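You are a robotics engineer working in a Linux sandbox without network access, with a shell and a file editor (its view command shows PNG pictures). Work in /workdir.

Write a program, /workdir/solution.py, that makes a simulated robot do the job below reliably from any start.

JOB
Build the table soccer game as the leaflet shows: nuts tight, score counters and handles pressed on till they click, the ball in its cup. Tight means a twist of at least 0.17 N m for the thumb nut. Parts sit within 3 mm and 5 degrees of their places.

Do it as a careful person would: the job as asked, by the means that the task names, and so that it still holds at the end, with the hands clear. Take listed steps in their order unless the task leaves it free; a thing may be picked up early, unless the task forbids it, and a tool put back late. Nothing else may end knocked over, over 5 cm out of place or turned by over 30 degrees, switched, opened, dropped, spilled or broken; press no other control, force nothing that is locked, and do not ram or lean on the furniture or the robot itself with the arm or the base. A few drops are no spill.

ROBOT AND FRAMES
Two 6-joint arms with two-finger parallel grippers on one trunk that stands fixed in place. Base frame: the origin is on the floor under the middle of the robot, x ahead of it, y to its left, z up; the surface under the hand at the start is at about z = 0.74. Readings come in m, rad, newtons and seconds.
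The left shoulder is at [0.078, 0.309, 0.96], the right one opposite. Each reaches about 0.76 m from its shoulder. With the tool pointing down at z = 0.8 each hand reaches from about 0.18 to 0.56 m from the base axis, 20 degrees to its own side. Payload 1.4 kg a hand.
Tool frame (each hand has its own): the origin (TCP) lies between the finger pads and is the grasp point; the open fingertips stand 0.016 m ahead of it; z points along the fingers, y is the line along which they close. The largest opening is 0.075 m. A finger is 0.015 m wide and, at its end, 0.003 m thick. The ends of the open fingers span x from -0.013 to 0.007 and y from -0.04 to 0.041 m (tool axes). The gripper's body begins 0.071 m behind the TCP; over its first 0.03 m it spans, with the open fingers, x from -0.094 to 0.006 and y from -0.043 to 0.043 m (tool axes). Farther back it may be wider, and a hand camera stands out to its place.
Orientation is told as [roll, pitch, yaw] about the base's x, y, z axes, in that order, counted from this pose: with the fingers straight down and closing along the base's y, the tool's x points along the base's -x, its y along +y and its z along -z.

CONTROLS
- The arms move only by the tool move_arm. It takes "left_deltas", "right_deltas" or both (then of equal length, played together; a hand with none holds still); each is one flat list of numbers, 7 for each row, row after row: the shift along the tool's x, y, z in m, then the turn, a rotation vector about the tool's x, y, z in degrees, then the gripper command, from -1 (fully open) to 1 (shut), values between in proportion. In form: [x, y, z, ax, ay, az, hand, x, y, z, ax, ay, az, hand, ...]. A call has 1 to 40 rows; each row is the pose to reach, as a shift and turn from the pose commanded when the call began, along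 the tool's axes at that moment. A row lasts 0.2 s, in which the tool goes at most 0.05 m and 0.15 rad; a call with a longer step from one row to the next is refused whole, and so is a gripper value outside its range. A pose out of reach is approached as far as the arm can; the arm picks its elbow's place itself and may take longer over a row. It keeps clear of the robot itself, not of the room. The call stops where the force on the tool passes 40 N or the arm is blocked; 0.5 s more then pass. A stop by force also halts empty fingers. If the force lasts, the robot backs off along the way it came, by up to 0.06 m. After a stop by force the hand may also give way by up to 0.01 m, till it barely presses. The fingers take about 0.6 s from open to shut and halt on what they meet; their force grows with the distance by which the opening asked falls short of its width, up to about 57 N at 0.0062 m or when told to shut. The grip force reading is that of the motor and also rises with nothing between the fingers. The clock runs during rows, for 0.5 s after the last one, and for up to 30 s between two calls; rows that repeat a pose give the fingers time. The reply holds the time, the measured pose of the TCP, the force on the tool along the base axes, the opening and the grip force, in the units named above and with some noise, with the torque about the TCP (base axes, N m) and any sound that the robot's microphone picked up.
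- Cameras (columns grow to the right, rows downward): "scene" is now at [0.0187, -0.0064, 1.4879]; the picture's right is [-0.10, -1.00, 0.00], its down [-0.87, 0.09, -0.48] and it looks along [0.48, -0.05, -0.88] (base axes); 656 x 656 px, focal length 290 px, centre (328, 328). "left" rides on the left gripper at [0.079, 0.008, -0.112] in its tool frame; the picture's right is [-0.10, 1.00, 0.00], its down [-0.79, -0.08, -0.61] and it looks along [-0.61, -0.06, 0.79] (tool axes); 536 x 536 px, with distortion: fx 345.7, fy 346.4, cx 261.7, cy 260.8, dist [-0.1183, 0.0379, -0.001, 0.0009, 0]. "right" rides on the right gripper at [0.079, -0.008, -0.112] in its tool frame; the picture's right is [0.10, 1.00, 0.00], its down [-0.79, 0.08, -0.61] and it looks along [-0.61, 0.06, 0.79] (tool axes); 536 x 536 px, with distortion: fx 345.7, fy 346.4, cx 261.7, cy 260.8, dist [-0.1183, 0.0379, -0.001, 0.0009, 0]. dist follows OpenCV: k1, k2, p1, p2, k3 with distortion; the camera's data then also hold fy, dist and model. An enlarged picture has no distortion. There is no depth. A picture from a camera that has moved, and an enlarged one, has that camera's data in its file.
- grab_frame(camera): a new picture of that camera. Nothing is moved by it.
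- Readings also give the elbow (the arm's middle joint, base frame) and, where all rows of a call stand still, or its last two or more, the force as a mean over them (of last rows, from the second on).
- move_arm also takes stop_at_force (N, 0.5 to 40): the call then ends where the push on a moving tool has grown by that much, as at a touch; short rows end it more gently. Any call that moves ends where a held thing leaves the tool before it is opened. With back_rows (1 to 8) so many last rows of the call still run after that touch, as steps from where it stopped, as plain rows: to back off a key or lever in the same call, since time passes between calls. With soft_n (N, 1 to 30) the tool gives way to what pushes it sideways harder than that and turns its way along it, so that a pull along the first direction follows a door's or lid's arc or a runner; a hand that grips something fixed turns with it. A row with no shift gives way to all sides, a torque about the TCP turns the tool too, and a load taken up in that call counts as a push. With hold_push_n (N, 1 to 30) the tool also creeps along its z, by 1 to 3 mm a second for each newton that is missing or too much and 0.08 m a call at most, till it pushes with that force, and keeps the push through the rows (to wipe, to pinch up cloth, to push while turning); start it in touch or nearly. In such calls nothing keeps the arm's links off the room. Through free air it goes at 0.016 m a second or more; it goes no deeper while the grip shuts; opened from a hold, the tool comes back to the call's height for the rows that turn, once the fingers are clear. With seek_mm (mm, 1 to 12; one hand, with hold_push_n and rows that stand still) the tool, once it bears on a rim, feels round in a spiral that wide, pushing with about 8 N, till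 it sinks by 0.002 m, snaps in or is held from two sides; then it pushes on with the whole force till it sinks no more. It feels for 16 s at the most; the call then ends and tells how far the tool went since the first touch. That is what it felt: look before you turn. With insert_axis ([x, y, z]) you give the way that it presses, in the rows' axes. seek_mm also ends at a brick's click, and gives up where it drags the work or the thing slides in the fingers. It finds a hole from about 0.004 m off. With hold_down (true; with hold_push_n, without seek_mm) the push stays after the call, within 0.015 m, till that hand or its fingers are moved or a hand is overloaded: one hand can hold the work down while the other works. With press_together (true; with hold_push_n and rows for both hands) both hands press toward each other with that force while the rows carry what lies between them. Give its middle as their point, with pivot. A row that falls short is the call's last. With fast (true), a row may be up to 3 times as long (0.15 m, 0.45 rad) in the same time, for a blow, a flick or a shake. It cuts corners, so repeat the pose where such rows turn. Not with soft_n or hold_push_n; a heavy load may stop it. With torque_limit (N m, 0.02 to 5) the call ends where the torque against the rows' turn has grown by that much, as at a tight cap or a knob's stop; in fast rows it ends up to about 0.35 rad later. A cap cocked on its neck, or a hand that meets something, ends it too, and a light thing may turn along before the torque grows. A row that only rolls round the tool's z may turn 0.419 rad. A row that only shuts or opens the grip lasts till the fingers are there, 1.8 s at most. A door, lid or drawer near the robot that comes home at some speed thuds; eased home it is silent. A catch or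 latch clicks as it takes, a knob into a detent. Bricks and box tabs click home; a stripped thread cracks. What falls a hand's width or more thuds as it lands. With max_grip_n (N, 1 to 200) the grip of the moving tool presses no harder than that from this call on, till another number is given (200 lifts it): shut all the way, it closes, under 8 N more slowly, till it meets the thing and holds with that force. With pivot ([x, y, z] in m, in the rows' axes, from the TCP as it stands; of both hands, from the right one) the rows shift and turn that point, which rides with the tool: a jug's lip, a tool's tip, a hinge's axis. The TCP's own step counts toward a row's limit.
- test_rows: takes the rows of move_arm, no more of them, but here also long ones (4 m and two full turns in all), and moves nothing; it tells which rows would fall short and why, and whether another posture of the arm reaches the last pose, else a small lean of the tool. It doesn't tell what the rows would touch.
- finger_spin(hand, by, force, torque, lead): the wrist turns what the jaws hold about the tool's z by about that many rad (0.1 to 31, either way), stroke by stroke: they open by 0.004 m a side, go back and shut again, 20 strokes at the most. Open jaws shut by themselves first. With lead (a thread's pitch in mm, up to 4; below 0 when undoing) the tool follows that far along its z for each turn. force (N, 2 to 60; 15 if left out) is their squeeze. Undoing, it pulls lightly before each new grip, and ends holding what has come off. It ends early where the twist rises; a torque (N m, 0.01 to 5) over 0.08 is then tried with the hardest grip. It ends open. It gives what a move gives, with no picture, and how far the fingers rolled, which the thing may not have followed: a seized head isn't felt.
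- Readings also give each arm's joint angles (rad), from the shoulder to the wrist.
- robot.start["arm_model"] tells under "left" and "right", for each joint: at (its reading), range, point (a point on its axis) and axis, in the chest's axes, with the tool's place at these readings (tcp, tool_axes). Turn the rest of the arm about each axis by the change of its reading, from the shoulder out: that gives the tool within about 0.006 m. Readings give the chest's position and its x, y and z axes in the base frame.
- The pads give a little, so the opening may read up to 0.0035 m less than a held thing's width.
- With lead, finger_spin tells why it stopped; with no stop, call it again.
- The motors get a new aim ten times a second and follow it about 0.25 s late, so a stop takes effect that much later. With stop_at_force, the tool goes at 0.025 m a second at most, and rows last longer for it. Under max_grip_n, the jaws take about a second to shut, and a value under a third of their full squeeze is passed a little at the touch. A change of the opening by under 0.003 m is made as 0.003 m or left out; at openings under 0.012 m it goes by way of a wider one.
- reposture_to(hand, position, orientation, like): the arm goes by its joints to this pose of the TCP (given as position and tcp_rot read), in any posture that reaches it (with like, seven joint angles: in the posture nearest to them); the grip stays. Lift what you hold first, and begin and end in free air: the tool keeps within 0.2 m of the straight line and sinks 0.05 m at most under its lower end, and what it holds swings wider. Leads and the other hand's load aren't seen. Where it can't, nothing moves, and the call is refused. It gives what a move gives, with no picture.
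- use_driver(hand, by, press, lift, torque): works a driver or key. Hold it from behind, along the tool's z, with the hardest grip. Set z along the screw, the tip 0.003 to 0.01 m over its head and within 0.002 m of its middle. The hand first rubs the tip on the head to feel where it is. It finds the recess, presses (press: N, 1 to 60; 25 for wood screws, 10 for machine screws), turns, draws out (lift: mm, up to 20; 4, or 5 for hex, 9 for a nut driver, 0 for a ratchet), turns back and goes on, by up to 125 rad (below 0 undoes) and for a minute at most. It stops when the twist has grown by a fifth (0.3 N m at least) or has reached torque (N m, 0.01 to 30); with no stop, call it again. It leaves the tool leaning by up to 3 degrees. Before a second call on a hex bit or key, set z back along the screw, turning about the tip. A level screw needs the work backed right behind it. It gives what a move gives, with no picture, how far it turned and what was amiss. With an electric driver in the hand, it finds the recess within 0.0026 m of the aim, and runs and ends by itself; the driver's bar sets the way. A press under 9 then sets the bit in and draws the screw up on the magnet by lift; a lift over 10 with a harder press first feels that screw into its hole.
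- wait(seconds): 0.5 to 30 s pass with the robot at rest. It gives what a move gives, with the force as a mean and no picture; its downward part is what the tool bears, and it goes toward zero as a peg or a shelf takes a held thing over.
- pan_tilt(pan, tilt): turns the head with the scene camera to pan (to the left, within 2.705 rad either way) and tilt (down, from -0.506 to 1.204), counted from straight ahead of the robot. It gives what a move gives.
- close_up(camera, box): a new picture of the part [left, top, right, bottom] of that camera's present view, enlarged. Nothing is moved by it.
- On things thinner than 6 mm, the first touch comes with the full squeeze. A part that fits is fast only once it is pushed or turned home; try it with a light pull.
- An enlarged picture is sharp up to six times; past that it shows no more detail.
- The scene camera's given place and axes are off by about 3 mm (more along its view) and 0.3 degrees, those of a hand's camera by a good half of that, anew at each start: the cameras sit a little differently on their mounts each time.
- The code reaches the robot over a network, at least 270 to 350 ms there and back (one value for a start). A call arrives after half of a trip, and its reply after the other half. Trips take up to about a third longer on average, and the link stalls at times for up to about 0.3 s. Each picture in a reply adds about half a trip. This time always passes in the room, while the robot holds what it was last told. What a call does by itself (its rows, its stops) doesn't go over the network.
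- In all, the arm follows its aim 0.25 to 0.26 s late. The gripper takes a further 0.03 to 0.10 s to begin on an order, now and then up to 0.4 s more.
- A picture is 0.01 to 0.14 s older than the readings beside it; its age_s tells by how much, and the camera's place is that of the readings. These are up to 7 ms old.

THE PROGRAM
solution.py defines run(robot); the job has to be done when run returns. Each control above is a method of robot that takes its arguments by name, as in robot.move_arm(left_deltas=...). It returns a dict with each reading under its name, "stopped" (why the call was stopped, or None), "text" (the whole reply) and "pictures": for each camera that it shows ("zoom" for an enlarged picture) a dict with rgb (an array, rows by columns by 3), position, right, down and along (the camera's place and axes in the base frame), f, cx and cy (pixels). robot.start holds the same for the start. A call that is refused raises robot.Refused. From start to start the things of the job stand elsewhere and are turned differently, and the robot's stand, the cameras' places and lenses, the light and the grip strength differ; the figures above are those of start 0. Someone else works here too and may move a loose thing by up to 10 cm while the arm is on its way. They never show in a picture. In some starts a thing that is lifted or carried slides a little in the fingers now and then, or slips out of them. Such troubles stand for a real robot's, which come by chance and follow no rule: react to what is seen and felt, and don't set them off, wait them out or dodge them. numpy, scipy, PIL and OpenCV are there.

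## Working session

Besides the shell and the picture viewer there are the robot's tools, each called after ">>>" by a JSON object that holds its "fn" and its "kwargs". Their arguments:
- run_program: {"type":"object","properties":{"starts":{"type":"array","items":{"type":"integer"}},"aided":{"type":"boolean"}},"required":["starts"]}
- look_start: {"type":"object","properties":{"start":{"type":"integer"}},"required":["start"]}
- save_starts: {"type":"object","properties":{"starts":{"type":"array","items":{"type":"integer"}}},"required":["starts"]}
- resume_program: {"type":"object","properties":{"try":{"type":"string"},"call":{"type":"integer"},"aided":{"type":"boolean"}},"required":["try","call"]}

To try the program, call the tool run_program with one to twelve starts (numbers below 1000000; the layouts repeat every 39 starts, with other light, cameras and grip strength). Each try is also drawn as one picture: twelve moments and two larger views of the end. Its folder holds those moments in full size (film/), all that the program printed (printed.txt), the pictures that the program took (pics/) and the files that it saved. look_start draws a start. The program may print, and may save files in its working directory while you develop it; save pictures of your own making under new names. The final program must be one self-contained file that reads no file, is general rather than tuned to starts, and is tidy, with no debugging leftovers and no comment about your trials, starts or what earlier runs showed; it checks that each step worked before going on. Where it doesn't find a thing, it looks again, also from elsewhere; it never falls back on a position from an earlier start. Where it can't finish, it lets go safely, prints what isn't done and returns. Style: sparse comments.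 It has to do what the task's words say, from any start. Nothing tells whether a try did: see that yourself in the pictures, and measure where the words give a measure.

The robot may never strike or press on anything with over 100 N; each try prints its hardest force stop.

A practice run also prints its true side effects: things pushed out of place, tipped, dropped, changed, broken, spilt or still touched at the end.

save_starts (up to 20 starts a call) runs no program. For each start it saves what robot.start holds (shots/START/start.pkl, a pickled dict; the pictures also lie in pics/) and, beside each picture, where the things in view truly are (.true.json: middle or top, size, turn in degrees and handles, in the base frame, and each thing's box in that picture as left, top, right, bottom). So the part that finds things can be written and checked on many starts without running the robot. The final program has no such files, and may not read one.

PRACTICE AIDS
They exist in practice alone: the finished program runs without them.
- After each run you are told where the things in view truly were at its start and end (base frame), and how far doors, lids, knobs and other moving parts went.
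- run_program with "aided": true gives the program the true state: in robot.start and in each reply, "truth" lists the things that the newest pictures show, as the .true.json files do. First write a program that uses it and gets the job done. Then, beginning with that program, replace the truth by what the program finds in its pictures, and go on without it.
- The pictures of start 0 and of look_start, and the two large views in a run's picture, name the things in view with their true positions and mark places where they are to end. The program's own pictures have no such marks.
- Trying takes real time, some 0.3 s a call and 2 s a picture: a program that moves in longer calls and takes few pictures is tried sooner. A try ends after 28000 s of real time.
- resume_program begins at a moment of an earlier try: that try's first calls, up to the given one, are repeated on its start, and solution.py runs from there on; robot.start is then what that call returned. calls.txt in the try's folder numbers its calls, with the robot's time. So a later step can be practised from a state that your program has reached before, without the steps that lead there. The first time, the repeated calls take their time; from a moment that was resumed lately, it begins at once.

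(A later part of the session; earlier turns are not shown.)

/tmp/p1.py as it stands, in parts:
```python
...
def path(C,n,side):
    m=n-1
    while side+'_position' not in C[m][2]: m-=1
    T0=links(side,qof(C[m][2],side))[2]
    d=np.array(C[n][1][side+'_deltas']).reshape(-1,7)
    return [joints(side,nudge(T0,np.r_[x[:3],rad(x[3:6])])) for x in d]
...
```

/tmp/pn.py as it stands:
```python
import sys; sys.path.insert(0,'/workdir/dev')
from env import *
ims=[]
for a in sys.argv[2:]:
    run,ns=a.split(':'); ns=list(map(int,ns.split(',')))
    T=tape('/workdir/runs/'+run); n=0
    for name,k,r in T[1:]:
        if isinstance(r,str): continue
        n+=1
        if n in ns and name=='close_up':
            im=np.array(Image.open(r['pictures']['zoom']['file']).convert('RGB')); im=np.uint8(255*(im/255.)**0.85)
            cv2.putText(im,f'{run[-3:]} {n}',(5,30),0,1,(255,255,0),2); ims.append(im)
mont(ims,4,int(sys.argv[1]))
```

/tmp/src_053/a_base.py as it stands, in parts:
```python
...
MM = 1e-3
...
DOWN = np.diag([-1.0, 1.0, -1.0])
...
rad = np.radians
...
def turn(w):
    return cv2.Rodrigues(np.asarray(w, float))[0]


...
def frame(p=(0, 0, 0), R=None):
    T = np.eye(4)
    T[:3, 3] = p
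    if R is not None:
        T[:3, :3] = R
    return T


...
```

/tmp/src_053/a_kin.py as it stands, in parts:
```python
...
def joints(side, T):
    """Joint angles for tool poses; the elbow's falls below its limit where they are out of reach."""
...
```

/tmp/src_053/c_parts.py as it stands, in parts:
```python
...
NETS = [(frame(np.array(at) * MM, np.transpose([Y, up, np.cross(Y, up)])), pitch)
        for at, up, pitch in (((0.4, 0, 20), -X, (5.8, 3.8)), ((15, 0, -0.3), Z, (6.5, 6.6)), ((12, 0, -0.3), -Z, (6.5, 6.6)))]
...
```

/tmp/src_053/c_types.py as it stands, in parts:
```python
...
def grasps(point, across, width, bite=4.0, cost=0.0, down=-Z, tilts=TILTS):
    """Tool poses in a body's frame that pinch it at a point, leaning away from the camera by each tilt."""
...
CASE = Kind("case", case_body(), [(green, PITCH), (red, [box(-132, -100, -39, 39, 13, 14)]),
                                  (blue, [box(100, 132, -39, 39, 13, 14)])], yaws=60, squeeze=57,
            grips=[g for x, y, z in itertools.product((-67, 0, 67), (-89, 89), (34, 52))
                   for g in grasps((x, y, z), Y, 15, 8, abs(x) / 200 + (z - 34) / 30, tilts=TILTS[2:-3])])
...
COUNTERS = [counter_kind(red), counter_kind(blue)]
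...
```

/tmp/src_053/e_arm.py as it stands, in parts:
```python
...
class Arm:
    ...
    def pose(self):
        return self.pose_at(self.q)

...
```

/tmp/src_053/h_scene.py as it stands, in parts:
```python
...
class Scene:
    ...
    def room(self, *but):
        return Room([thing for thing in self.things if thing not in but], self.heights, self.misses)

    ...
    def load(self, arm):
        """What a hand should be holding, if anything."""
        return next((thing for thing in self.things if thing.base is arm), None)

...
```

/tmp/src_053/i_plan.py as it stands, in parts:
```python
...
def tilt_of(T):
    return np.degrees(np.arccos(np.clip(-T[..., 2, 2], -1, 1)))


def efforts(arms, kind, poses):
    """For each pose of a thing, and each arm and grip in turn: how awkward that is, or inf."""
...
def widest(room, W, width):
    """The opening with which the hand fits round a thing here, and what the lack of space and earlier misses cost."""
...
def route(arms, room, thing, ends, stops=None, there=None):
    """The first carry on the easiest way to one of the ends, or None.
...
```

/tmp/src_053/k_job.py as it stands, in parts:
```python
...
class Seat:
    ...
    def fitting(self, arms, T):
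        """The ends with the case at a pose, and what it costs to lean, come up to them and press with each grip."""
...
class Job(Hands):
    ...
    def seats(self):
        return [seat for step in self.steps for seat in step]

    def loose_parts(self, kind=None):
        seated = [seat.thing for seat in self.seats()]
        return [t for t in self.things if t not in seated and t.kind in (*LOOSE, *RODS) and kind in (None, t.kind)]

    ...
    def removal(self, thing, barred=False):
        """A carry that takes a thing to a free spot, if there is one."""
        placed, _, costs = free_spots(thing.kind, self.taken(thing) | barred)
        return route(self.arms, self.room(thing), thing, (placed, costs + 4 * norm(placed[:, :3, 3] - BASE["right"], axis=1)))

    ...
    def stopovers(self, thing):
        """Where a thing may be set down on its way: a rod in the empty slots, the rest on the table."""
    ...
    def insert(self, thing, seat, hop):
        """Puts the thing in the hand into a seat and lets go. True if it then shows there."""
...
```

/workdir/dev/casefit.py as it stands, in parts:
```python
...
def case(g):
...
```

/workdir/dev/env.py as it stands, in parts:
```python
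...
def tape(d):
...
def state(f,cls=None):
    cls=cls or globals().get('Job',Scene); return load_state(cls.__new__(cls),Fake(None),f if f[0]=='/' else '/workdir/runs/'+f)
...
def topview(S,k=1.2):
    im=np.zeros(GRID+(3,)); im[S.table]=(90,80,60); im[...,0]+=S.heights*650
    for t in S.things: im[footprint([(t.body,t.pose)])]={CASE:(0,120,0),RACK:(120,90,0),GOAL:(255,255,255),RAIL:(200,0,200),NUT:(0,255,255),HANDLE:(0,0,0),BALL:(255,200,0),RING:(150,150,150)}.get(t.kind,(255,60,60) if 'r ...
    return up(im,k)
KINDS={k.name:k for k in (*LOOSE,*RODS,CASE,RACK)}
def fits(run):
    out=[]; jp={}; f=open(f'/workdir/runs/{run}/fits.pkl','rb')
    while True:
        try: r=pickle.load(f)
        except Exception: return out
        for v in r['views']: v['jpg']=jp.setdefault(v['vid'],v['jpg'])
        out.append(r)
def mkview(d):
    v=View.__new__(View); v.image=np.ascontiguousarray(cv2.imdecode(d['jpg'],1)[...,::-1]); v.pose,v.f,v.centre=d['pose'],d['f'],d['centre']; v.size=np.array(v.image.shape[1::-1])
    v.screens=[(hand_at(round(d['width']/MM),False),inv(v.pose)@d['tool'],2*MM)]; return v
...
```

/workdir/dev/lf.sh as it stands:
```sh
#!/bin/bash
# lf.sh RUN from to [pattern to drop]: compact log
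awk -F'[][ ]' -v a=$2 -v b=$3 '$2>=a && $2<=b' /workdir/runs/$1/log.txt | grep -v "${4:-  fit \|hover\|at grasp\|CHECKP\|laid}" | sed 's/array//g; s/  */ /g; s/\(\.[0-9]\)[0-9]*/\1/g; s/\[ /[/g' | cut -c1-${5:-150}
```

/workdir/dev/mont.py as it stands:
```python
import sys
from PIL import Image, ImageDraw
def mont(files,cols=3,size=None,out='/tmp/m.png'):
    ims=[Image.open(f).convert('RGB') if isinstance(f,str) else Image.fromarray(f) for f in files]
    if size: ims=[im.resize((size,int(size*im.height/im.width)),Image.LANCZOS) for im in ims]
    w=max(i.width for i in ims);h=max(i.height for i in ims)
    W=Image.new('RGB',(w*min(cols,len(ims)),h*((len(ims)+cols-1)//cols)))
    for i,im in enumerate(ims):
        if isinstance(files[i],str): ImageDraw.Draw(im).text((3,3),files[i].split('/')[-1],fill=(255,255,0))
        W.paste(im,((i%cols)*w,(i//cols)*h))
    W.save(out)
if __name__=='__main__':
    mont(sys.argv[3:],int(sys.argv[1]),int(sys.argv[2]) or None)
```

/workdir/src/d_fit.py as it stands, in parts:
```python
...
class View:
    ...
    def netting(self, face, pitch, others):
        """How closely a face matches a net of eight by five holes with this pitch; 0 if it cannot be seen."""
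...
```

View /workdir/runs/053_start135/film.png

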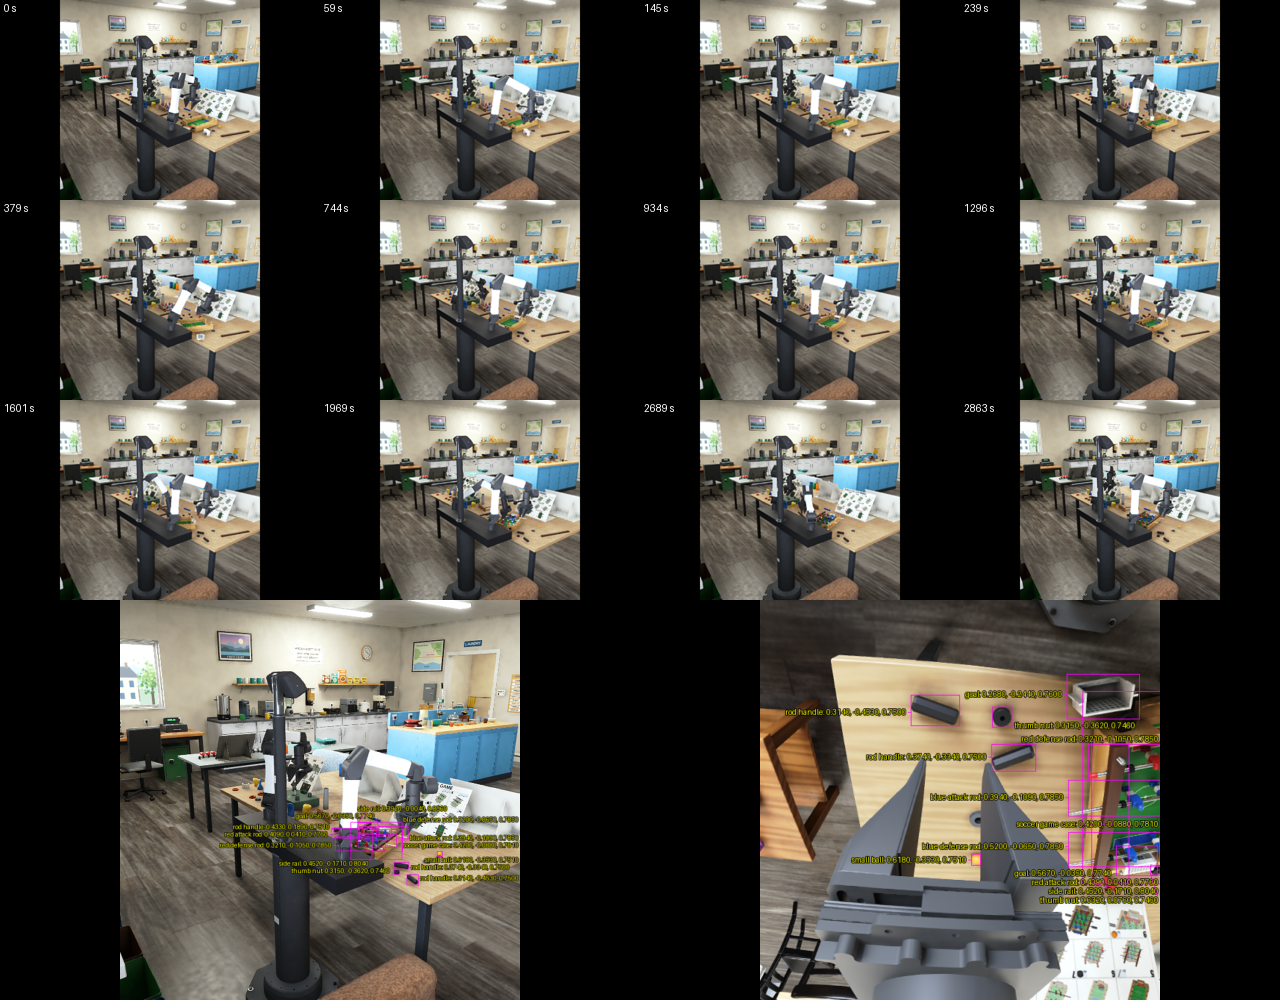

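```bash
cd /workdir; grep -a "heard\|out of reach\|stopped\|blocked" runs/053_start135/log.txt | awk -F'[][ ]' '$2<900 || $2>975' | cut -c1-330 | head -30; grep -a "^\[899 " runs/053_start135/log.txt | cut -c1-500; cat src/e_arm.py
```

```text
[74 174s] heard thud
[128 293s] heard thud
[614 1536s] STOPPED move_arm stopped in row 34 (left hand): the arm was blocked; the commanded pose is now the measured one
[619 1544s] STOPPED move_arm stopped in row 16 (left hand): the arm was blocked; the commanded pose is now the measured one
[899 2176s] ['right hand out of reach, approached as far as the arm can: row 26 (row 26: joint 4 at its end (1 is at the shoulder); short by 0.007 m and 0.0 rad)']
[899 2176s] ['right hand out of reach, approached as far as the arm can: row 26 (row 26: joint 4 at its end (1 is at the shoulder); short by 0.007 m and 0.0 rad)']


# ---------------------------------------------------------------- moving an arm

STIFFNESS = np.array([80.0, 80.0, 80.0, 10.0, 10.0, 10.0])
FRICTION = rad([[0.28, 0.6, 0.55, 0.3, 0.3, 0.3], [-0.28, -0.9, -0.6, -0.4, -0.3, -0.3]])
SAG = rad([0, 0.05, 0.05, 0.38, 0.38, 0.38])
FLEX = 0.066
USUAL = np.r_[np.zeros(13), rad(-0.85), -0.002, -0.002]
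RUN_UP = rad([0.7, 1.0, 1.0, 1.0, 1.0, 1.0])
OPEN = 0.075
TIGHT = 0.28
PAD = np.array([-0.005, 0, 0.012])
LIMB = Body([box(-45, 300, -50, 50, -50, 80)], step=100)


class Trouble(Exception):
    pass


def divided(aims, limit):
    """The arms' commands, with more put in wherever a row would be longer than the limit allows."""
    paths, counts = {arm: [arm.aim, *path] for arm, path in aims.items()}, 1
    for arm, path in paths.items():
        poses = [links(arm.side, q)[2] for q in path]
        steps = np.array([gap(a, b) for a, b in zip(poses, poses[1:])]).reshape(-1, 2, 3)
        counts = np.maximum(counts, np.ceil((norm(steps, axis=2) / limit).max(1)).astype(int))
    return {arm: [q for a, b, n in zip(path, path[1:], counts) for q in np.linspace(a, b, n + 1)[1:]] for arm, path in paths.items()}


def drive(aims, **options):
    """Plays joint commands on one or both arms. False if the move was cut short."""
    aims = divided(aims, np.array([0.047, 0.14]) * (3 if options.get("fast") else 1))
    for i in range(0, len(next(iter(aims.values()))), 40):
        rows = {arm.side + "_deltas": arm.rows(path[i:i + 40]) for arm, path in aims.items()}
        robot = next(iter(aims)).robot
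        try:
            reply = robot.move_arm(**rows, **options)
        except robot.Refused as refusal:
            raise Trouble(f"a move was refused: {refusal}")
        short = "out of reach" in reply["text"]
        for arm, path in aims.items():
            arm.read(reply)
            arm.aim = path[i:i + 40][-1]
            if reply["stopped"] or short:
                arm.aim, arm.exact = arm.q, False
        if reply["stopped"] or short:
            return False
    return True


def camera_pose(picture):
    u, _, v = np.linalg.svd(np.array([picture["right"], picture["down"], picture["along"]]).T)
    return frame(picture["position"], u @ v)


class Arm:
    """One arm. Poses are true ones; q holds joint readings, and aim the joint angles last commanded.

    errors: six joint offsets, the camera's shift and turn, the base's tilt and height, the wrist's offset.
    """

    def __init__(self, robot, side):
        self.robot, self.side = robot, side
        self.errors = USUAL
        self.friction = FRICTION.copy()
        self.opening, self.shade, self.clicks = OPEN, WOOD, 0
        self.lens = robot.start["pictures"][side]
        self.read(robot.start)
        self.aim, self.exact = self.q, False
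        self.mount = inv(links(side, self.q)[2]) @ camera_pose(self.lens)

    def read(self, reply):
        R = Rotation.from_euler("xyz", reply[self.side + "_tcp_rot"]).as_matrix() @ DOWN
        self.q = joints(self.side, frame(reply[self.side + "_position"], R))
        self.width = reply[self.side + "_grip_width"]
        self.reply = reply
        self.clicks += any(sound in str(reply.get("heard")) for sound in ("snap", "click"))

    def bend(self, q):
        return self.errors[:6] + SAG * weight_torques(*links(self.side, q))

    @property
    def footing(self):
        return frame(BASE[self.side] + Z * self.errors[14], turn([*self.errors[12:14], 0])) @ frame(-BASE[self.side])

    def pose_at(self, q):
        axes, _, T = links(self.side, q + self.bend(q))
        return self.footing @ shifted(T, axes[4] * self.errors[15])

    def reading_for(self, T):
        T = inv(self.footing) @ T
        axes = links(self.side, joints(self.side, T))[0]
        q = joints(self.side, shifted(T, -axes[4] * self.errors[15]))
        return q - self.bend(q - self.errors[:6])

    def slack(self, T):
        """How far the nearest joint stays from its limit, in rad."""
        q = joints(self.side, inv(self.footing) @ T)
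        straight = q[..., 2] - BEND - max(self.errors[2], 0)
        q = q - self.errors[:6]
        room = np.minimum(q - LOW, HIGH - q)
        room[..., 2] = np.minimum(0.4 * (straight - 0.4), HIGH[2] - q[..., 2])
        return room.min(-1)

    def spacing(self, T, opening=OPEN):
        """How far the hand stays from the arm's own mount, as the robot reckons it, up to 0.05 m."""
        opening, result = np.broadcast_to(opening, T.shape[:-2]), np.full(T.shape[:-2], 0.05)
        near = T[..., 0, 3] < 0.4
        if near.any():
            result[near] = spacing(self.side, joints(self.side, inv(self.footing) @ T[near]) - self.errors[:6], opening[near])
        return np.minimum(result, 0.05)

    def handy(self, T, slack, opening=OPEN):
        return (self.slack(T) > slack) & (self.spacing(T, opening) > 0.012)

    @property
    def pose(self):
        return self.pose_at(self.q)

    @property
    def strained(self):
        """The pose while it presses: the links then give, too."""
        return self.pose_at(self.q - FLEX * (self.aim - self.q))

    @property
    def eye(self):
        return nudge(self.mount, self.errors[6:12])

    @property
    def hand(self):
        return hand_at(round(self.width / MM))

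    def paced(self, path, pace=1.0):
        """Rows along a joint path that start and end gently."""
        path = [q for a, b in zip(path, path[1:]) for q in np.linspace(a, b, int(np.abs(b - a).max() / 0.2) + 1, False)] + [path[-1]]
        poses = [links(self.side, q)[2] for q in path]
        steps = np.array([gap(a, b) for a, b in zip(poses, poses[1:])])
        cost = np.max([norm(steps[:, :3], axis=1) / 0.04, norm(steps[:, 3:], axis=1) / 0.115,
                       np.abs(np.diff(path, axis=0)).max(1) / 0.16], 0)
        s = np.r_[0, np.cumsum(cost / pace + 1e-9)]
        for n in itertools.count(2):
            speed = np.minimum(1, np.minimum(np.arange(1, n + 1) * 0.45, (np.arange(n, 0, -1) - 0.55) * 0.4))
            if speed.sum() >= s[-1]:
                at = np.cumsum(speed) * s[-1] / speed.sum()
                return list(np.array([np.interp(at, s, joint) for joint in np.transpose(path)]).T)

    def line(self, A, B, pace=1.0):
        step = np.r_[B[:3, 3] - A[:3, 3], rotvec(A[:3, :3].T @ B[:3, :3])]
        n = 2 + int(norm(step[:3]) / 0.02 + norm(step[3:]) / 0.1)
        return self.paced([self.reading_for(frame(A[:3, 3] + t * step[:3], A[:3, :3] @ turn(t * step[3:])))
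                           for t in np.linspace(0, 1, n)], pace)

    def leading(self, path):
        """Commands that run ahead of a path by what friction holds each joint back."""
        last, ahead, aims = self.q, np.clip(self.aim - self.q, *self.friction[::-1] * 1.3), []
        for q in path:
            moving = np.abs(q - last) > rad(0.04)
            ahead = np.where(moving, np.where(q > last, *self.friction), ahead)
            last = np.where(moving, q, last)
            aims.append(last + ahead)
        return aims

    def rows(self, aims):
        start = links(self.side, self.aim)[2]
        steps = np.array([gap(start, links(self.side, q)[2]) for q in aims])
        grip = np.full(len(aims), np.clip(1 - 2 * self.opening / OPEN, -1, 1))
        return np.c_[steps[:, :3], np.degrees(steps[:, 3:]), grip].ravel().tolist()

    def send(self, aims, **options):
        return drive({self: aims}, **options)

    def anchor(self):
        """Makes the commanded pose known again after a move that was cut short."""
        T = links(self.side, self.q)[2]
        try:
            reply = self.robot.reposture_to(
                hand=self.side, position=T[:3, 3].tolist(), like=self.reply[self.side + "_joint angles"],
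                orientation=Rotation.from_matrix(T[:3, :3] @ DOWN).as_euler("xyz").tolist())
        except self.robot.Refused:
            return
        self.aim, self.exact = self.q, True
        self.read(reply)

    def effort(self, q, force):
        """How far the commands must lie beyond a posture for the fingertips to exert this force."""
        axes, at, T = links(self.side, q + self.bend(q))
        return np.sum(np.cross(put(T, PAD) - at, force) * axes, 1) / STIFFNESS

    def strength(self, T, way):
        """The hardest push along a way whose commands stay within what the arm accepts."""
        q = self.reading_for(T)
        start, effort = links(self.side, q)[2], self.effort(q, way)
        lag = gap(start, links(self.side, q + effort)[2])
        for force in min(0.096 / norm(lag[:3]), 0.38 / norm(lag[3:]), 40) * np.array([1, 0.85, 0.7, 0.5]):
            aim = q + effort * force
            if min((aim - LOW).min(), (HIGH - aim).min(), aim[2] - BEND - 0.1) > 0.02 and spacing(self.side, aim[None], OPEN) > 0.01:
                return force
        return 0.0

    def follow(self, path, rest=1, free=True, **options):
        before = ([self.q] * 3 + path)[-4]
        aims = self.leading(path)
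        done = self.send(aims + aims[-1:] * rest, **options)
        if done and free and rest:
            slid = path[-1] - before
            for way, sign in enumerate((1, -1)):
                seen = (sign * slid > rad(0.15)) & (sign * slid < rad(2.5))
                lag = FRICTION[way] + np.clip(self.aim - self.q - FRICTION[way], -rad(0.6), rad(0.6))
                self.friction[way] += 0.3 * seen * (lag - self.friction[way])
        return done

    def ramp(self, aim, rows=3, **options):
        """Shifts the commands evenly, in at least so many rows."""
        rows = max(rows, int(np.abs(aim - self.aim).max() / 0.04) + 1)
        return self.send(list(np.linspace(self.aim, aim, rows + 1)[1:]), **options)

    def relax(self):
        self.ramp(self.q, 2)

    def glide(self, T, pace=1.0, **options):
        return self.follow(self.line(self.pose, T, pace), **options)

    def peck(self, T, way, depth=0.0, back=0.009):
        """Draws back and comes up to a pose along a line, and on by a depth. Every joint comes from the
        same side each time, so that friction repeats itself."""
        steps = np.r_[np.linspace(-back, -0.002, 6), np.arange(-0.0005, depth, 0.0015), depth]
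        path = np.array([self.reading_for(shifted(T, way * s)) for s in steps])
        run = path[5] - path[0]
        extra = np.where(run < -rad(0.1), -1, 1) * np.maximum(RUN_UP - np.abs(run), 0)
        path -= np.outer(np.clip(1 - np.arange(len(path)) / 5, 0, 1) ** 1.3, extra)
        clear = self.pose
        clear = shifted(clear, way * min((T[:3, 3] - clear[:3, 3]) @ way - back, 0))
        lead_in = self.paced([self.q, self.reading_for(clear), path[0]], 0.3)
        return self.follow(lead_in + list(path), 2, free=False)

    def grip(self, opening, **options):
        self.opening = opening
        return self.send([self.aim], **options)

    def shut(self, **options):
        """Closes the fingers, and waits till they stand still."""
        self.opening = 0
        self.send([(self.aim + self.q) / 2], **options)
        for _ in range(4):
            before = self.width
            self.send([self.aim])
            if before - self.width < MM:
                return

    def holding(self):
        self.shut()
        return self.width > 0.002

    def bear(self, path, force):
        """Commands that follow a path while the fingertips exert a force."""
        return [aim + self.effort(q, force) for aim, q in zip(self.leading(path), path)]

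    def twist(self, path, push, lags):
        """Grips a nut, turns it along a path and lets go. Gives the twist that a firm try met, and whether the grip slipped.

        A nut that runs freely is turned on with a light grip, which gives way before the work would turn.
        """
        self.shut(max_grip_n=57)
        width, twist, held = self.width, 0.0, 0.0215 < self.width < 0.028
        for at in range(2, 10 * held, 2):
            aims = self.bear(path[at - 1:at + 1], push)
            held = self.send(aims + aims[-1:] * 2) and self.width > width - 0.002
            lag = np.degrees(self.q - self.aim)[5]
            twist = held * rad(lag - min(np.median(lags), 1.2)) * STIFFNESS[5]
            log("    try", at, "lag %.2f twist %.2f width %.1f" % (lag, twist, self.width * 1000), self.reply[self.side + "_grasp_force"], self.reply[self.side + "_ft_torque"])
            if held and twist < 0.1:
                lags.append(lag)
                self.send(self.bear(self.paced(path[at:], 1.6), push), fast=True, max_grip_n=18, torque_limit=0.4)
                log("    run lag %.2f width %.1f" % (np.degrees(self.q - self.aim)[5], self.width * 1000), self.reply[self.side + "_grasp_force"], self.reply[self.side + "_ft_torque"])
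            if not 0.1 <= twist <= TIGHT:
                break
        self.relax()
        self.grip(0.042)
        if not self.exact:
            self.anchor()
        return twist, not held

    def lifted(self, T, rise):
        """This pose raised, and drawn in or pushed out as far as the arm's reach and its column demand."""
        T = shifted(T, Z * rise)
        for _ in range(25):
            q, outward = self.reading_for(T), unit((put(T, -HAND) - BASE[self.side]) * [1, 1, 0])
            if self.spacing(T, max(self.opening, self.width)) < 0.007:
                T = shifted(T, (outward + X) * 0.002)
            elif q[2] - BEND < 0.42 or q[3] > HIGH[3] - 0.02:
                T = shifted(T, outward * -0.004)
            else:
                break
        return T

    def shaft(self, low, high):
        """The postures on the way up from one pose to another."""
        rises = np.arange(0.02, high[2, 3] - low[2, 3] - 0.01, 0.02)
        return [self.reading_for(T) for T in (low, *(self.lifted(low, rise) for rise in rises), high)]

    def bulk(self):
        """The bodies that make up this arm where it stands."""
        axes, at, T = links(self.side, self.q + self.bend(self.q))
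        limbs = [frame(a, np.transpose([unit(b - a), axes[1], np.cross(unit(b - a), axes[1])]))
                 for a, b in (at[1:3], at[2:4])]
        return [(self.hand, T, 8 * MM)] + [(LIMB, L, 8 * MM) for L in limbs]

    def snap(self, points=None, margin=12):
        """An enlarged picture that takes in these points, or the whole view."""
        lens, size = self.lens, len(self.lens["rgb"])
        middle, half = np.full(2, size / 2), size / 2
        if points is not None:
            q = put(inv(self.pose @ self.eye), points)
            xy = np.clip(q[:, :2] / np.maximum(q[:, 2:], 0.01), -1, 1)
            r2 = np.sum(xy ** 2, 1, keepdims=True)
            uv = xy * (1 + lens["dist"][0] * r2 + lens["dist"][1] * r2 ** 2) * lens["f"] + [lens["cx"], lens["cy"]]
            low, high = np.clip(uv.min(0) - margin, 0, size), np.clip(uv.max(0) + margin, 0, size)
            half = max((high - low).max() / 2, size / 10)
            middle = np.clip((low + high) / 2, half, size - half)
        box = np.clip(np.r_[middle - half, middle + half], 0, size).round().tolist()
        picture = self.robot.close_up(camera=self.side, box=box)["pictures"]["zoom"]
        self.q = joints(self.side, camera_pose(picture) @ inv(self.mount))
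        return picture

    def viewpoints(self, target, distance, slants=(0, 15, 30, 45, 55), yaws=range(-180, 180, 15)):
        """Tool poses from which the camera sees a point clear of the fingers, the handiest first."""
        ray = np.array([-np.sin(rad(18)), 0, np.cos(rad(18))])
        R = np.array([turn(Z * rad(yaw)) @ turn(Y * rad(18 - slant)) @ DOWN for slant in slants for yaw in yaws])
        T = np.tile(np.eye(4), (len(R), 1, 1))
        T[:, :3, :3], T[:, :3, 3] = R, target - R @ (ray * distance + self.mount[:3, 3])
        cost = norm((joints(self.side, T) - self.q) * [1.5, 1, 1, 1, 1, 1], axis=1)
        cost += np.repeat(slants, len(yaws)) / 25
        T = T[np.argsort(cost)]
        return T[self.handy(T, 0.08)]
```

```bash
cd /workdir; export OMP_NUM_THREADS=1; cat src/a_kin.py | head -40; dev/lf.sh 053_start135 863 899 | tail -8; cat > /tmp/h4.py <<'E'
import sys; sys.path.insert(0,'/workdir/dev')
from env import *
np.set_printoptions(precision=2,suppress=True,linewidth=200)
run,side,a,b=sys.argv[1],sys.argv[2],int(sys.argv[3]),int(sys.argv[4]); n=0
for name,k,r in tape('/workdir/runs/'+run)[1:]:
    if isinstance(r,str):
        if a<=n<=b: print('refused',name,r[:150])
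        continue
    n+=1
    if a<=n<=b and side+'_position' in r:
        R=Rotation.from_euler("xyz",r[side+"_tcp_rot"]).as_matrix()@DOWN; T=frame(r[side+'_position'],R)
        print(n,name,[x[:4] for x in k if 'deltas' in x],len(k.get(side+'_deltas',[]))//7,T[:3,3]*1000,'tilt',tilt_of(T).round(),'q',joints(side,T),'w',round(r[side+'_grip_width']*1000),r[side+'_contact_force'],'reach' in r['text'],r['stopped'] and r['stopped'][-60:])
E
python3 /tmp/h4.py 053_start135 right 897 908;  python3 /tmp/h4.py 053_start135 right 968 976; python3 /tmp/h4.py 053_start135 left 608 622
```

```text
# ---------------------------------------------------------------- arm geometry

BASE = {"left": np.array([0.06, 0.3, 0.96]), "right": np.array([0.06, -0.3, 0.96])}
SHOULDER, UPPER, FORE, BEND, WRIST = 0.02, 0.264, 0.2522, 0.24, 0.0738
HAND = np.array([0.0443, 0.0, 0.1664])
LOW = np.array([-2.5, -1.53, BEND, -1.535, -1.535, -2.059])
HIGH = np.array([2.5, 2.05, 3.05, 1.535, 1.535, 2.059])
# Spheres round one half of the hand: centre and radius in mm, and whether they ride on the finger.
HULL = np.array([(6, 3, 14, 33, 1), (10, 29, -31, 20, 1), (-34, 5, -24, 41, 1), (18, 61, -52, 0, 1), (-89, 23, -60, 36, 1),
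                 (-80, 24, -82, 51, 0), (-18, 14, -73, 54, 0), (144, 34, -114, 2, 0), (99, 32, -47, 0, 0), (-22, 0, -183, 74, 0)])


def joints(side, T):
    """Joint angles for tool poses; the elbow's falls below its limit where they are out of reach."""
    R = T[..., :3, :3]
    d = T[..., :3, 3] - R @ HAND - BASE[side]
    a = np.arctan2(d[..., 1], d[..., 0])
    ca, sa = np.cos(a)[..., None], np.sin(a)[..., None]
    R = R @ DOWN
    m0, m1, m2 = ca * R[..., 0, :] + sa * R[..., 1, :], ca * R[..., 1, :] - sa * R[..., 0, :], R[..., 2, :]
    pitch = np.arctan2(m0[..., 2], m2[..., 2])
    r = np.hypot(d[..., 0], d[..., 1]) - SHOULDER + WRIST * np.sin(pitch)
    z = d[..., 2] + WRIST * np.cos(pitch)
    k = (r * r + z * z - UPPER ** 2 - FORE ** 2) / (2 * UPPER * FORE)
    e = np.arccos(np.clip(k, -1, 1))
    lift = np.arctan2(r, z) - np.arctan2(FORE * np.sin(e), UPPER + FORE * np.cos(e))
    return np.stack([a, lift, e + BEND - np.maximum(k - 1, 0), np.pi + pitch - lift - e - BEND,
                     -np.arcsin(np.clip(m1[..., 2], -1, 1)), np.arctan2(m1[..., 0], m1[..., 1])], -1)


def links(side, q):
    """The joints' axes and places, and the tool's pose."""
    A = turn(Z * q[0])
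    out, across = A[:, 0], A[:, 1]
    shoulder = BASE[side] + SHOULDER * out
    elbow = shoulder + UPPER * (np.sin(q[1]) * out + np.cos(q[1]) * Z)
    fore = q[1] + q[2] - BEND
    wrist = elbow + FORE * (np.sin(fore) * out + np.cos(fore) * Z)
[877 2110s] offer side rail [443.2 300.7 746. ] 5 0.2 0.2 False
[877 2110s] offer side rail [309.6 290.7 749. ] 5 0.1 0.1 False
[885 2130s] offer side rail [444.4 301.5 749. ] 5 0.4 0.4 False
[885 2130s] found side rail [444.4 301.5 749. ] 5 0.4
[888 2144s] route side rail 1 hops 4.3 right 6 checks [404.6 -36.3] tilts 15.0 15.0
[888 2144s] route side rail 2 hops 33.5 left 56 checks [520. 180.] tilts 0.0 48.0
[898 2170s] width 17.0 18.0 [0.3 0.7 1.5 0.0 0.0 0.1]
[899 2176s] ['right hand out of reach, approached as far as the arm can: row 26 (row 26: joint 4 at its end (1 is at the shoulder); short by 0.0 m and
897 move_arm ['righ'] 1 [ 553.1 -498.2  756.2] tilt 13.0 q [-0.38  1.25  0.73  0.93  0.01  0.12] w 17 [-3.7, 1.7, 1.6] False None
898 move_arm ['righ'] 1 [ 553.1 -498.3  756.3] tilt 13.0 q [-0.38  1.25  0.73  0.93  0.01  0.12] w 17 [-3.4, 1.1, 1.2] False None
899 move_arm ['righ'] 40 [ 258.7 -266.1 1078.2] tilt 13.0 q [ 0.18 -0.23  1.61  1.53 -0.02 -0.05] w 17 [0.9, -0.1, 1.0] True None
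900 move_arm ['righ'] 1 [ 258.7 -266.  1078.2] tilt 13.0 q [ 0.17 -0.23  1.61  1.53 -0.02 -0.05] w 17 [0.7, -0.1, 0.2] False None
901 move_arm ['righ'] 1 [ 258.6 -266.  1078.2] tilt 13.0 q [ 0.17 -0.23  1.61  1.53 -0.02 -0.05] w 17 [1.5, -0.2, 0.4] False None
902 move_arm ['righ'] 7 [ 249.5 -268.1 1077.7] tilt 14.0 q [ 0.17 -0.27  1.64  1.53 -0.02 -0.05] w 17 [1.2, 0.3, -0.1] True None
903 reposture_to [] 0 [ 249.6 -268.  1077.8] tilt 14.0 q [ 0.17 -0.27  1.64  1.53 -0.02 -0.05] w 17 [0.0, -0.1, -0.4] False None
904 move_arm ['righ'] 28 [ 242.8 -269.5 1079.2] tilt 15.0 q [ 0.17 -0.3   1.66  1.53 -0.02 -0.05] w 17 [-0.4, 1.0, 0.7] True None
905 move_arm ['righ'] 1 [ 242.8 -269.5 1079.2] tilt 15.0 q [ 0.17 -0.3   1.66  1.53 -0.02 -0.05] w 17 [0.6, 0.8, 0.7] False None
906 move_arm ['righ'] 1 [ 242.8 -269.5 1079.2] tilt 15.0 q [ 0.17 -0.3   1.66  1.53 -0.02 -0.05] w 17 [0.8, 0.2, 0.5] False None
907 move_arm ['righ'] 1 [ 242.7 -269.6 1079.1] tilt 15.0 q [ 0.17 -0.31  1.66  1.53 -0.02 -0.05] w 17 [1.2, 0.4, 0.1] False None
908 move_arm ['righ'] 1 [ 242.7 -269.6 1079.1] tilt 15.0 q [ 0.17 -0.31  1.66  1.53 -0.02 -0.05] w 17 [1.8, 1.6, 1.1] False None
968 move_arm ['righ'] 1 [ 161.9 -297.3 1064.1] tilt 25.0 q [ 0.09 -0.76  1.94  1.53 -0.02  0.06] w 17 [0.4, -1.0, 0.2] False None
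969 move_arm ['righ'] 3 [ 160.9 -298.1 1063.1] tilt 25.0 q [ 0.08 -0.77  1.94  1.53 -0.02  0.06] w 17 [0.6, 0.1, 0.4] True None
970 reposture_to [] 0 [ 160.9 -298.2 1063.1] tilt 25.0 q [ 0.08 -0.77  1.94  1.53 -0.02  0.06] w 17 [-0.7, 1.0, -0.5] False None
971 move_arm ['righ'] 26 [ 159.3 -298.9 1063.6] tilt 25.0 q [ 0.08 -0.78  1.94  1.53 -0.02  0.06] w 17 [-0.1, -0.1, 2.5] True None
972 move_arm ['righ'] 1 [ 159.3 -299.  1063.7] tilt 26.0 q [ 0.08 -0.78  1.94  1.53 -0.02  0.07] w 17 [0.1, 0.1, 1.5] False None
973 move_arm ['righ'] 1 [ 159.3 -299.  1063.6] tilt 26.0 q [ 0.08 -0.78  1.95  1.53 -0.02  0.07] w 17 [0.9, 0.5, 0.2] False None
974 move_arm ['righ'] 4 [ 205.4 -298.1 1059.5] tilt 25.0 q [ 0.06 -0.63  1.93  1.4  -0.02  0.09] w 17 [-0.3, 1.3, -0.8] False None
975 reposture_to [] 0 [ 204.7 -298.1 1059.3] tilt 25.0 q [ 0.06 -0.63  1.93  1.41 -0.02  0.08] w 17 [-0.1, 0.0, 0.2] False None
976 move_arm ['righ'] 23 [ 377.3 -517.3  778. ] tilt 13.0 q [-0.59  0.63  1.82  0.54  0.18  0.85] w 17 [0.3, -0.5, 0.7] False None
608 move_arm ['left'] 3 [472.7  31.2 789.9] tilt 0.0 q [-0.49  1.06  0.99  1.09 -0.01  1.48] w 36 [0.2, -0.3, 2.2] False None
609 move_arm ['left'] 13 [472.   31.3 780. ] tilt 1.0 q [-0.48  1.07  1.01  1.07 -0.01  1.49] w 36 [0.0, -0.6, 0.3] False None
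611 move_arm ['left'] 27 [473.6  35.2 759.4] tilt 0.0 q [-0.48  1.1   1.04  1.01 -0.01  1.49] w 36 [-1.0, -0.6, 1.1] False None
612 move_arm ['left'] 1 [475.3  34.7 761.4] tilt 0.0 q [-0.48  1.1   1.04  1.01 -0.01  1.5 ] w 20 [1.4, -1.3, 0.3] False None
613 move_arm ['left'] 1 [475.4  34.7 761.2] tilt 0.0 q [-0.48  1.09  1.04  1.01 -0.01  1.5 ] w 20 [0.4, -0.1, -0.2] False None
614 move_arm ['left'] 40 [469.2  14.7 832.9] tilt 24.0 q [-0.59  0.76  1.38  0.58 -0.03  0.12] w 17 [-1.1, -0.9, -1.8] False  arm was blocked; the commanded pose is now the measured one
615 move_arm ['left'] 1 [469.4  15.1 832.7] tilt 24.0 q [-0.59  0.76  1.37  0.59 -0.03  0.12] w 17 [-1.5, 0.2, -1.0] False None
616 move_arm ['left'] 1 [469.5  15.9 832.7] tilt 24.0 q [-0.59  0.76  1.37  0.59 -0.02  0.12] w 17 [-1.4, -0.9, -2.3] False None
617 move_arm ['left'] 3 [469.   17.8 836.8] tilt 23.0 q [-0.59  0.76  1.35  0.62  0.    0.13] w 17 [-3.3, -1.5, -8.6] False None
618 reposture_to [] 0 [469.9  17.6 835.5] tilt 23.0 q [-0.59  0.77  1.35  0.62  0.02  0.23] w 14 [-1.0, -1.0, -2.2] False None
619 move_arm ['left'] 29 [465.4  18.2 847.6] tilt 24.0 q [-0.6   0.72  1.39  0.61  0.01  0.13] w 16 [0.1, 0.0, -1.0] False  arm was blocked; the commanded pose is now the measured one
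620 move_arm ['left'] 1 [465.5  18.6 847.7] tilt 24.0 q [-0.6   0.72  1.39  0.61  0.01  0.13] w 16 [0.0, -2.1, -2.2] False None
621 move_arm ['left'] 1 [465.7  18.8 847.6] tilt 24.0 q [-0.6   0.72  1.39  0.61  0.01  0.13] w 16 [1.3, -1.0, -2.9] False None
622 move_arm ['left'] 1 [465.8  19.  847.6] tilt 24.0 q [-0.6   0.72  1.39  0.61  0.01  0.13] w 16 [0.8, -2.0, -0.3] False None
```

```bash
cd /workdir; export OMP_NUM_THREADS=1; cat > /tmp/h5.py <<'E'
import sys; sys.path.insert(0,'/workdir/dev')
from env import *
run=sys.argv[1]; out=[]
for r in fits(run):
    if r['kind']!='case' or r['n']<int(sys.argv[2]): continue
    v=mkview(r['views'][0]); C=r['pose']; others=[(KINDS[k].body,T,2*MM) for k,T in r['others'] if k!='goal']+[(CASE.body,C,0)]
    s=[]
    for x,yaw in ((-154.3,180),(154.3,0)):
        T=C@frame(np.array([x,0,34])*MM,turn(Z*rad(yaw))); s.append(v.netting(T@NETS[0][0],NETS[0][1],others))
    out.append('%d:%.1f/%.1f'%(r['n'],*s))
print(*dict.fromkeys(out))
E
python3 /tmp/h5.py 053_start135 240; python3 -c "
import pickle;s=pickle.load(open('/workdir/shots/0/start.pkl','rb'));print([j['range'] for j in s['arm_model']['right']['joints']] if 'joints' in s['arm_model']['right'] else s['arm_model']['right'])"
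```

```text
{'at': [0.4756, 0.16371, 0.0, 1.56696, 1.40796, 1.56259, 0.47595], 'range': [[-2.58309, 3.01942], [-1.53589, 2.05949], [0.0, 0.0], [0.03491, 3.05433], [-1.53589, 1.53589], [0.03491, 3.10669], [-2.05949, 2.05949]], 'point': [[0.06, -0.3, -0.0409], [0.0778, -0.2908, 0.0], [0.0778, -0.2908, 0.0], [0.116, -0.2711, 0.2605], [0.3395, -0.156, 0.2807], [0.3749, -0.1379, 0.2069], [0.3397, -0.1556, 0.1714]], 'axis': [[0.0, 0.0, 1.0], [-0.4578, 0.889, 0.0], [0.0, 0.0, 0.0], [-0.4578, 0.889, 0.0], [-0.4578, 0.889, 0.0], [-0.889, -0.4578, -0.0031], [-0.001, 0.0088, -1.0]], 'slides': [False, False, False, False, False, False, False], 'tcp': [0.2956, -0.1545, 0.0405], 'tool_axes': [[-1.0, 0.0005, 0.001], [0.0005, 1.0, 0.0088], [-0.001, 0.0088, -1.0]]}Traceback (most recent call last):
  File "/tmp/h5.py", line 9, in <module>
    T=C@frame(np.array([x,0,34])*MM,turn(Z*rad(yaw))); s.append(v.netting(T@NETS[0][0],NETS[0][1],others))
                                                                ~~~~~~~~~^^^^^^^^^^^^^^^^^^^^^^^^^^^^^^^^
  File "/workdir/src/d_fit.py", line 87, in netting
    return match * (match > 0.7 or self.dazzled(self.pixels(P[holes.ravel()])).mean() < 0.2)
                                   ~~~~~~~~~~~~^^^^^^^^^^^^^^^^^^^^^^^^^^^^^^^
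  File "/workdir/src/d_fit.py", line 61, in dazzled
    return self.clipped[tuple(np.clip(np.int32(uv), 0, self.size - 1).T[::-1])]
           ^^^^^^^^^^^^
AttributeError: 'View' object has no attribute 'clipped'
```

```bash
cd /workdir; export OMP_NUM_THREADS=1; sed -i 's/v.size=np.array(v.image.shape\[1::-1\])$/v.size=np.array(v.image.shape[1::-1]); v.clipped=np.zeros(v.image.shape[:2],np.uint8)/' dev/env.py; python3 /tmp/h5.py 053_start135 240; dev/lf.sh 053_start139 482 660 | cut -c1-140 | head -50
```

```text
244:0.0/0.9 279:0.0/0.0 283:0.0/0.0 310:0.0/0.7 358:0.8/0.8 428:0.8/0.6 452:0.8/0.6 466:0.9/0.0 469:0.9/0.0 472:0.9/0.0 475:0.9/0.0 480:0.8/0.0 485:0.8/0.6 487:0.0/0.0 491:0.0/0.0 509:0.5/0.8 553:0.6/0.8 597:0.5/0.8 634:0.1/0.1 636:0.0/0.9 660:0.0/0.0 664:0.0/0.0 703:0.0/0.4 747:0.1/0.8 763:0.2/0.0 766:0.2/0.0 769:0.4/0.0 774:0.1/0.0 787:0.0/0.5 790:0.0/0.3 793:0.0/0.2 798:0.0/0.5 811:0.0/0.0 814:0.0/0.0 817:0.1/0.0 820:0.1/0.0 825:0.1/0.0 839:0.2/0.0 842:0.3/0.0 845:0.3/0.0 850:0.1/0.0 888:0.1/0.8 983:0.1/0.8 995:0.0/0.0 998:0.0/0.0 1001:0.0/0.0 1007:0.0/0.0 1029:0.0/0.0 1033:0.0/0.0 1052:0.2/0.8 1201:0.2/0.8 1213:0.2/0.0 1216:0.2/0.0 1219:0.1/0.0 1225:0.0/0.0
[482 1036s] seated thumb nut [0.1 -0.1 0.2 -0.3 0.7 3.7] 0.7
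[482 1036s] DONE thumb nut
[487 1054s] TROUBLE it cannot be brought to its place
[489 1059s] stand red score counter 2.1 [450. -210.] 18 [3.9 0.0]
[489 1059s] route case 1 hops 2.7 right 40 checks [450. -210.] tilts 0.0 0.0
[499 1088s] width 14.8 15.0 [-0.1 0.1 0.2 0.1 -0.1 0.2]
[512 1109s] case off [-5.3 2.6 0. 0. 0. 0.1]
[516 1118s] TROUBLE it cannot be brought to its place
[518 1122s] stand red score counter 2.1 [500. -170.] 18 [4.0 0. ]
[518 1122s] route case 1 hops 2.7 right 28 checks [500. -170.] tilts 0.0 0.0
[528 1150s] width 14.8 15.0 [0.1 0.2 0.4 0.1 -0.0 0.1]
[542 1170s] case off [-1.9 -4.2 0. 0. 0. -1.0]
[546 1178s] TROUBLE it cannot be brought to its place
[548 1182s] stand red score counter 2.1 [550. -180.] 18 [8. 0.0]
[548 1182s] route case 1 hops 2.7 right 12 checks [550. -180.] tilts 0.0 0.0
[558 1212s] width 14.9 15.0 [-0.1 -0.4 -0.7 0.1 -0.0 0.0]
[571 1231s] case off [-0.8 0.3 0. 0. 0. 0.1]
[573 1235s] TROUBLE it cannot be brought to its place
[578 1243s] stand red score counter 2.2 [550. -210.] 3 [3.8 0.0]
[578 1243s] route case 1 hops 2.8 right 12 checks [550. -210.] tilts 7.0 7.0
[589 1270s] width 14.6 15.0 [1.3 -0.9 1.3 0.1 0.0 0.0]
[605 1294s] case off [-5.8 6.7 0. 0. 0. 1.5]
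[609 1301s] TROUBLE it cannot be brought to its place
[611 1307s] stand red score counter 2.2 [485. -210.] 3 [8.0 0.0]
[611 1307s] route case 1 hops 2.7 right 16 checks [485. -210.] tilts 0.0 0.0
[622 1338s] width 14.9 15.0 [0.0 0.4 -0.0 0.0 -0. 0.0]
[636 1360s] case off [2.8 1.2 0. 0. 0. -0.7]
[640 1370s] route goal 1 hops 3.9 right 24 checks [250. -285.] tilts 15.0 15.0
[649 1390s] width 29.5 30.0 [-0.2 -0.2 1.2 -0.0 -0.0 -0.1]
[650 1397s] STOPPED move_arm stopped in row 27 (right hand): the held thing left the tool; the commanded pose is now the measured one
[652 1400s] TROUBLE the goal was dropped
[660 1410s] offer goal [256.4 -309.5 760. ] 175 0.5 0.5 False
[660 1410s] found goal [256.4 -309.5 760. ] 175 0.5
```

```bash
cd /workdir; export OMP_NUM_THREADS=1; dev/lf.sh 053_start139 264 367 | grep -i "counter" | cut -c1-140 | head; cat > /tmp/h6.py <<'E'
import sys; sys.path.insert(0,'/workdir/dev')
from env import *
np.set_printoptions(precision=2,suppress=True,linewidth=200)
S=state('053_start139/state0482.pkl'); th=S.loose_parts(COUNTERS[0])[0]
print(th.pose,th.base,th.perched,th.doubts,th.stuck, 'case',S.case.pose[:3,3])
c=efforts(S.arms,th.kind,th.pose[None])[0]; room=S.room(th); ok=np.flatnonzero(np.isfinite(c)); K=th.kind
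free=[g for g in ok if widest(room,th.pose@K.grasps[g%len(K.grasps)],K.widths[g%len(K.grasps)])[0]]
print(len(ok),len(free),[ (int(g),round(float(c[g]),1)) for g in free])
print('removal',S.removal(th))
seat=[s for s in S.seats() if s.kind is K][0]; e,cs=seat.fitting(S.arms,S.case.pose); print(np.isfinite(cs).sum())
print(route(S.arms,room,th,(e,cs),S.stopovers(th)[1]))
cv2.imwrite('/tmp/t.png',topview(S)[...,::-1])
E
python3 /tmp/h6.py; python3 /tmp/pn.py 420 053_start139:484,486,514,516
```

```text
[264 589s] TEST DROP red score counter 13 of 30 [519.6 -316.5 856.5]
[266 591s] TROUBLE the red score counter was dropped
[274 602s] offer red score counter [509.0 -252.2 793.5] 32 0.2 0.2 True
[278 614s] found red score counter [512.4 -250.8 787.0] 9 0.2
[[ 0.42  0.88  0.21  0.54]
 [ 0.22  0.12 -0.97 -0.19]
 [-0.88  0.45 -0.14  0.79]
 [ 0.    0.    0.    1.  ]] <env.Thing object at 0x7fdac936a120> True 1 False case [ 0.42 -0.17  0.74]
23 0 []
removal None
20
None
```

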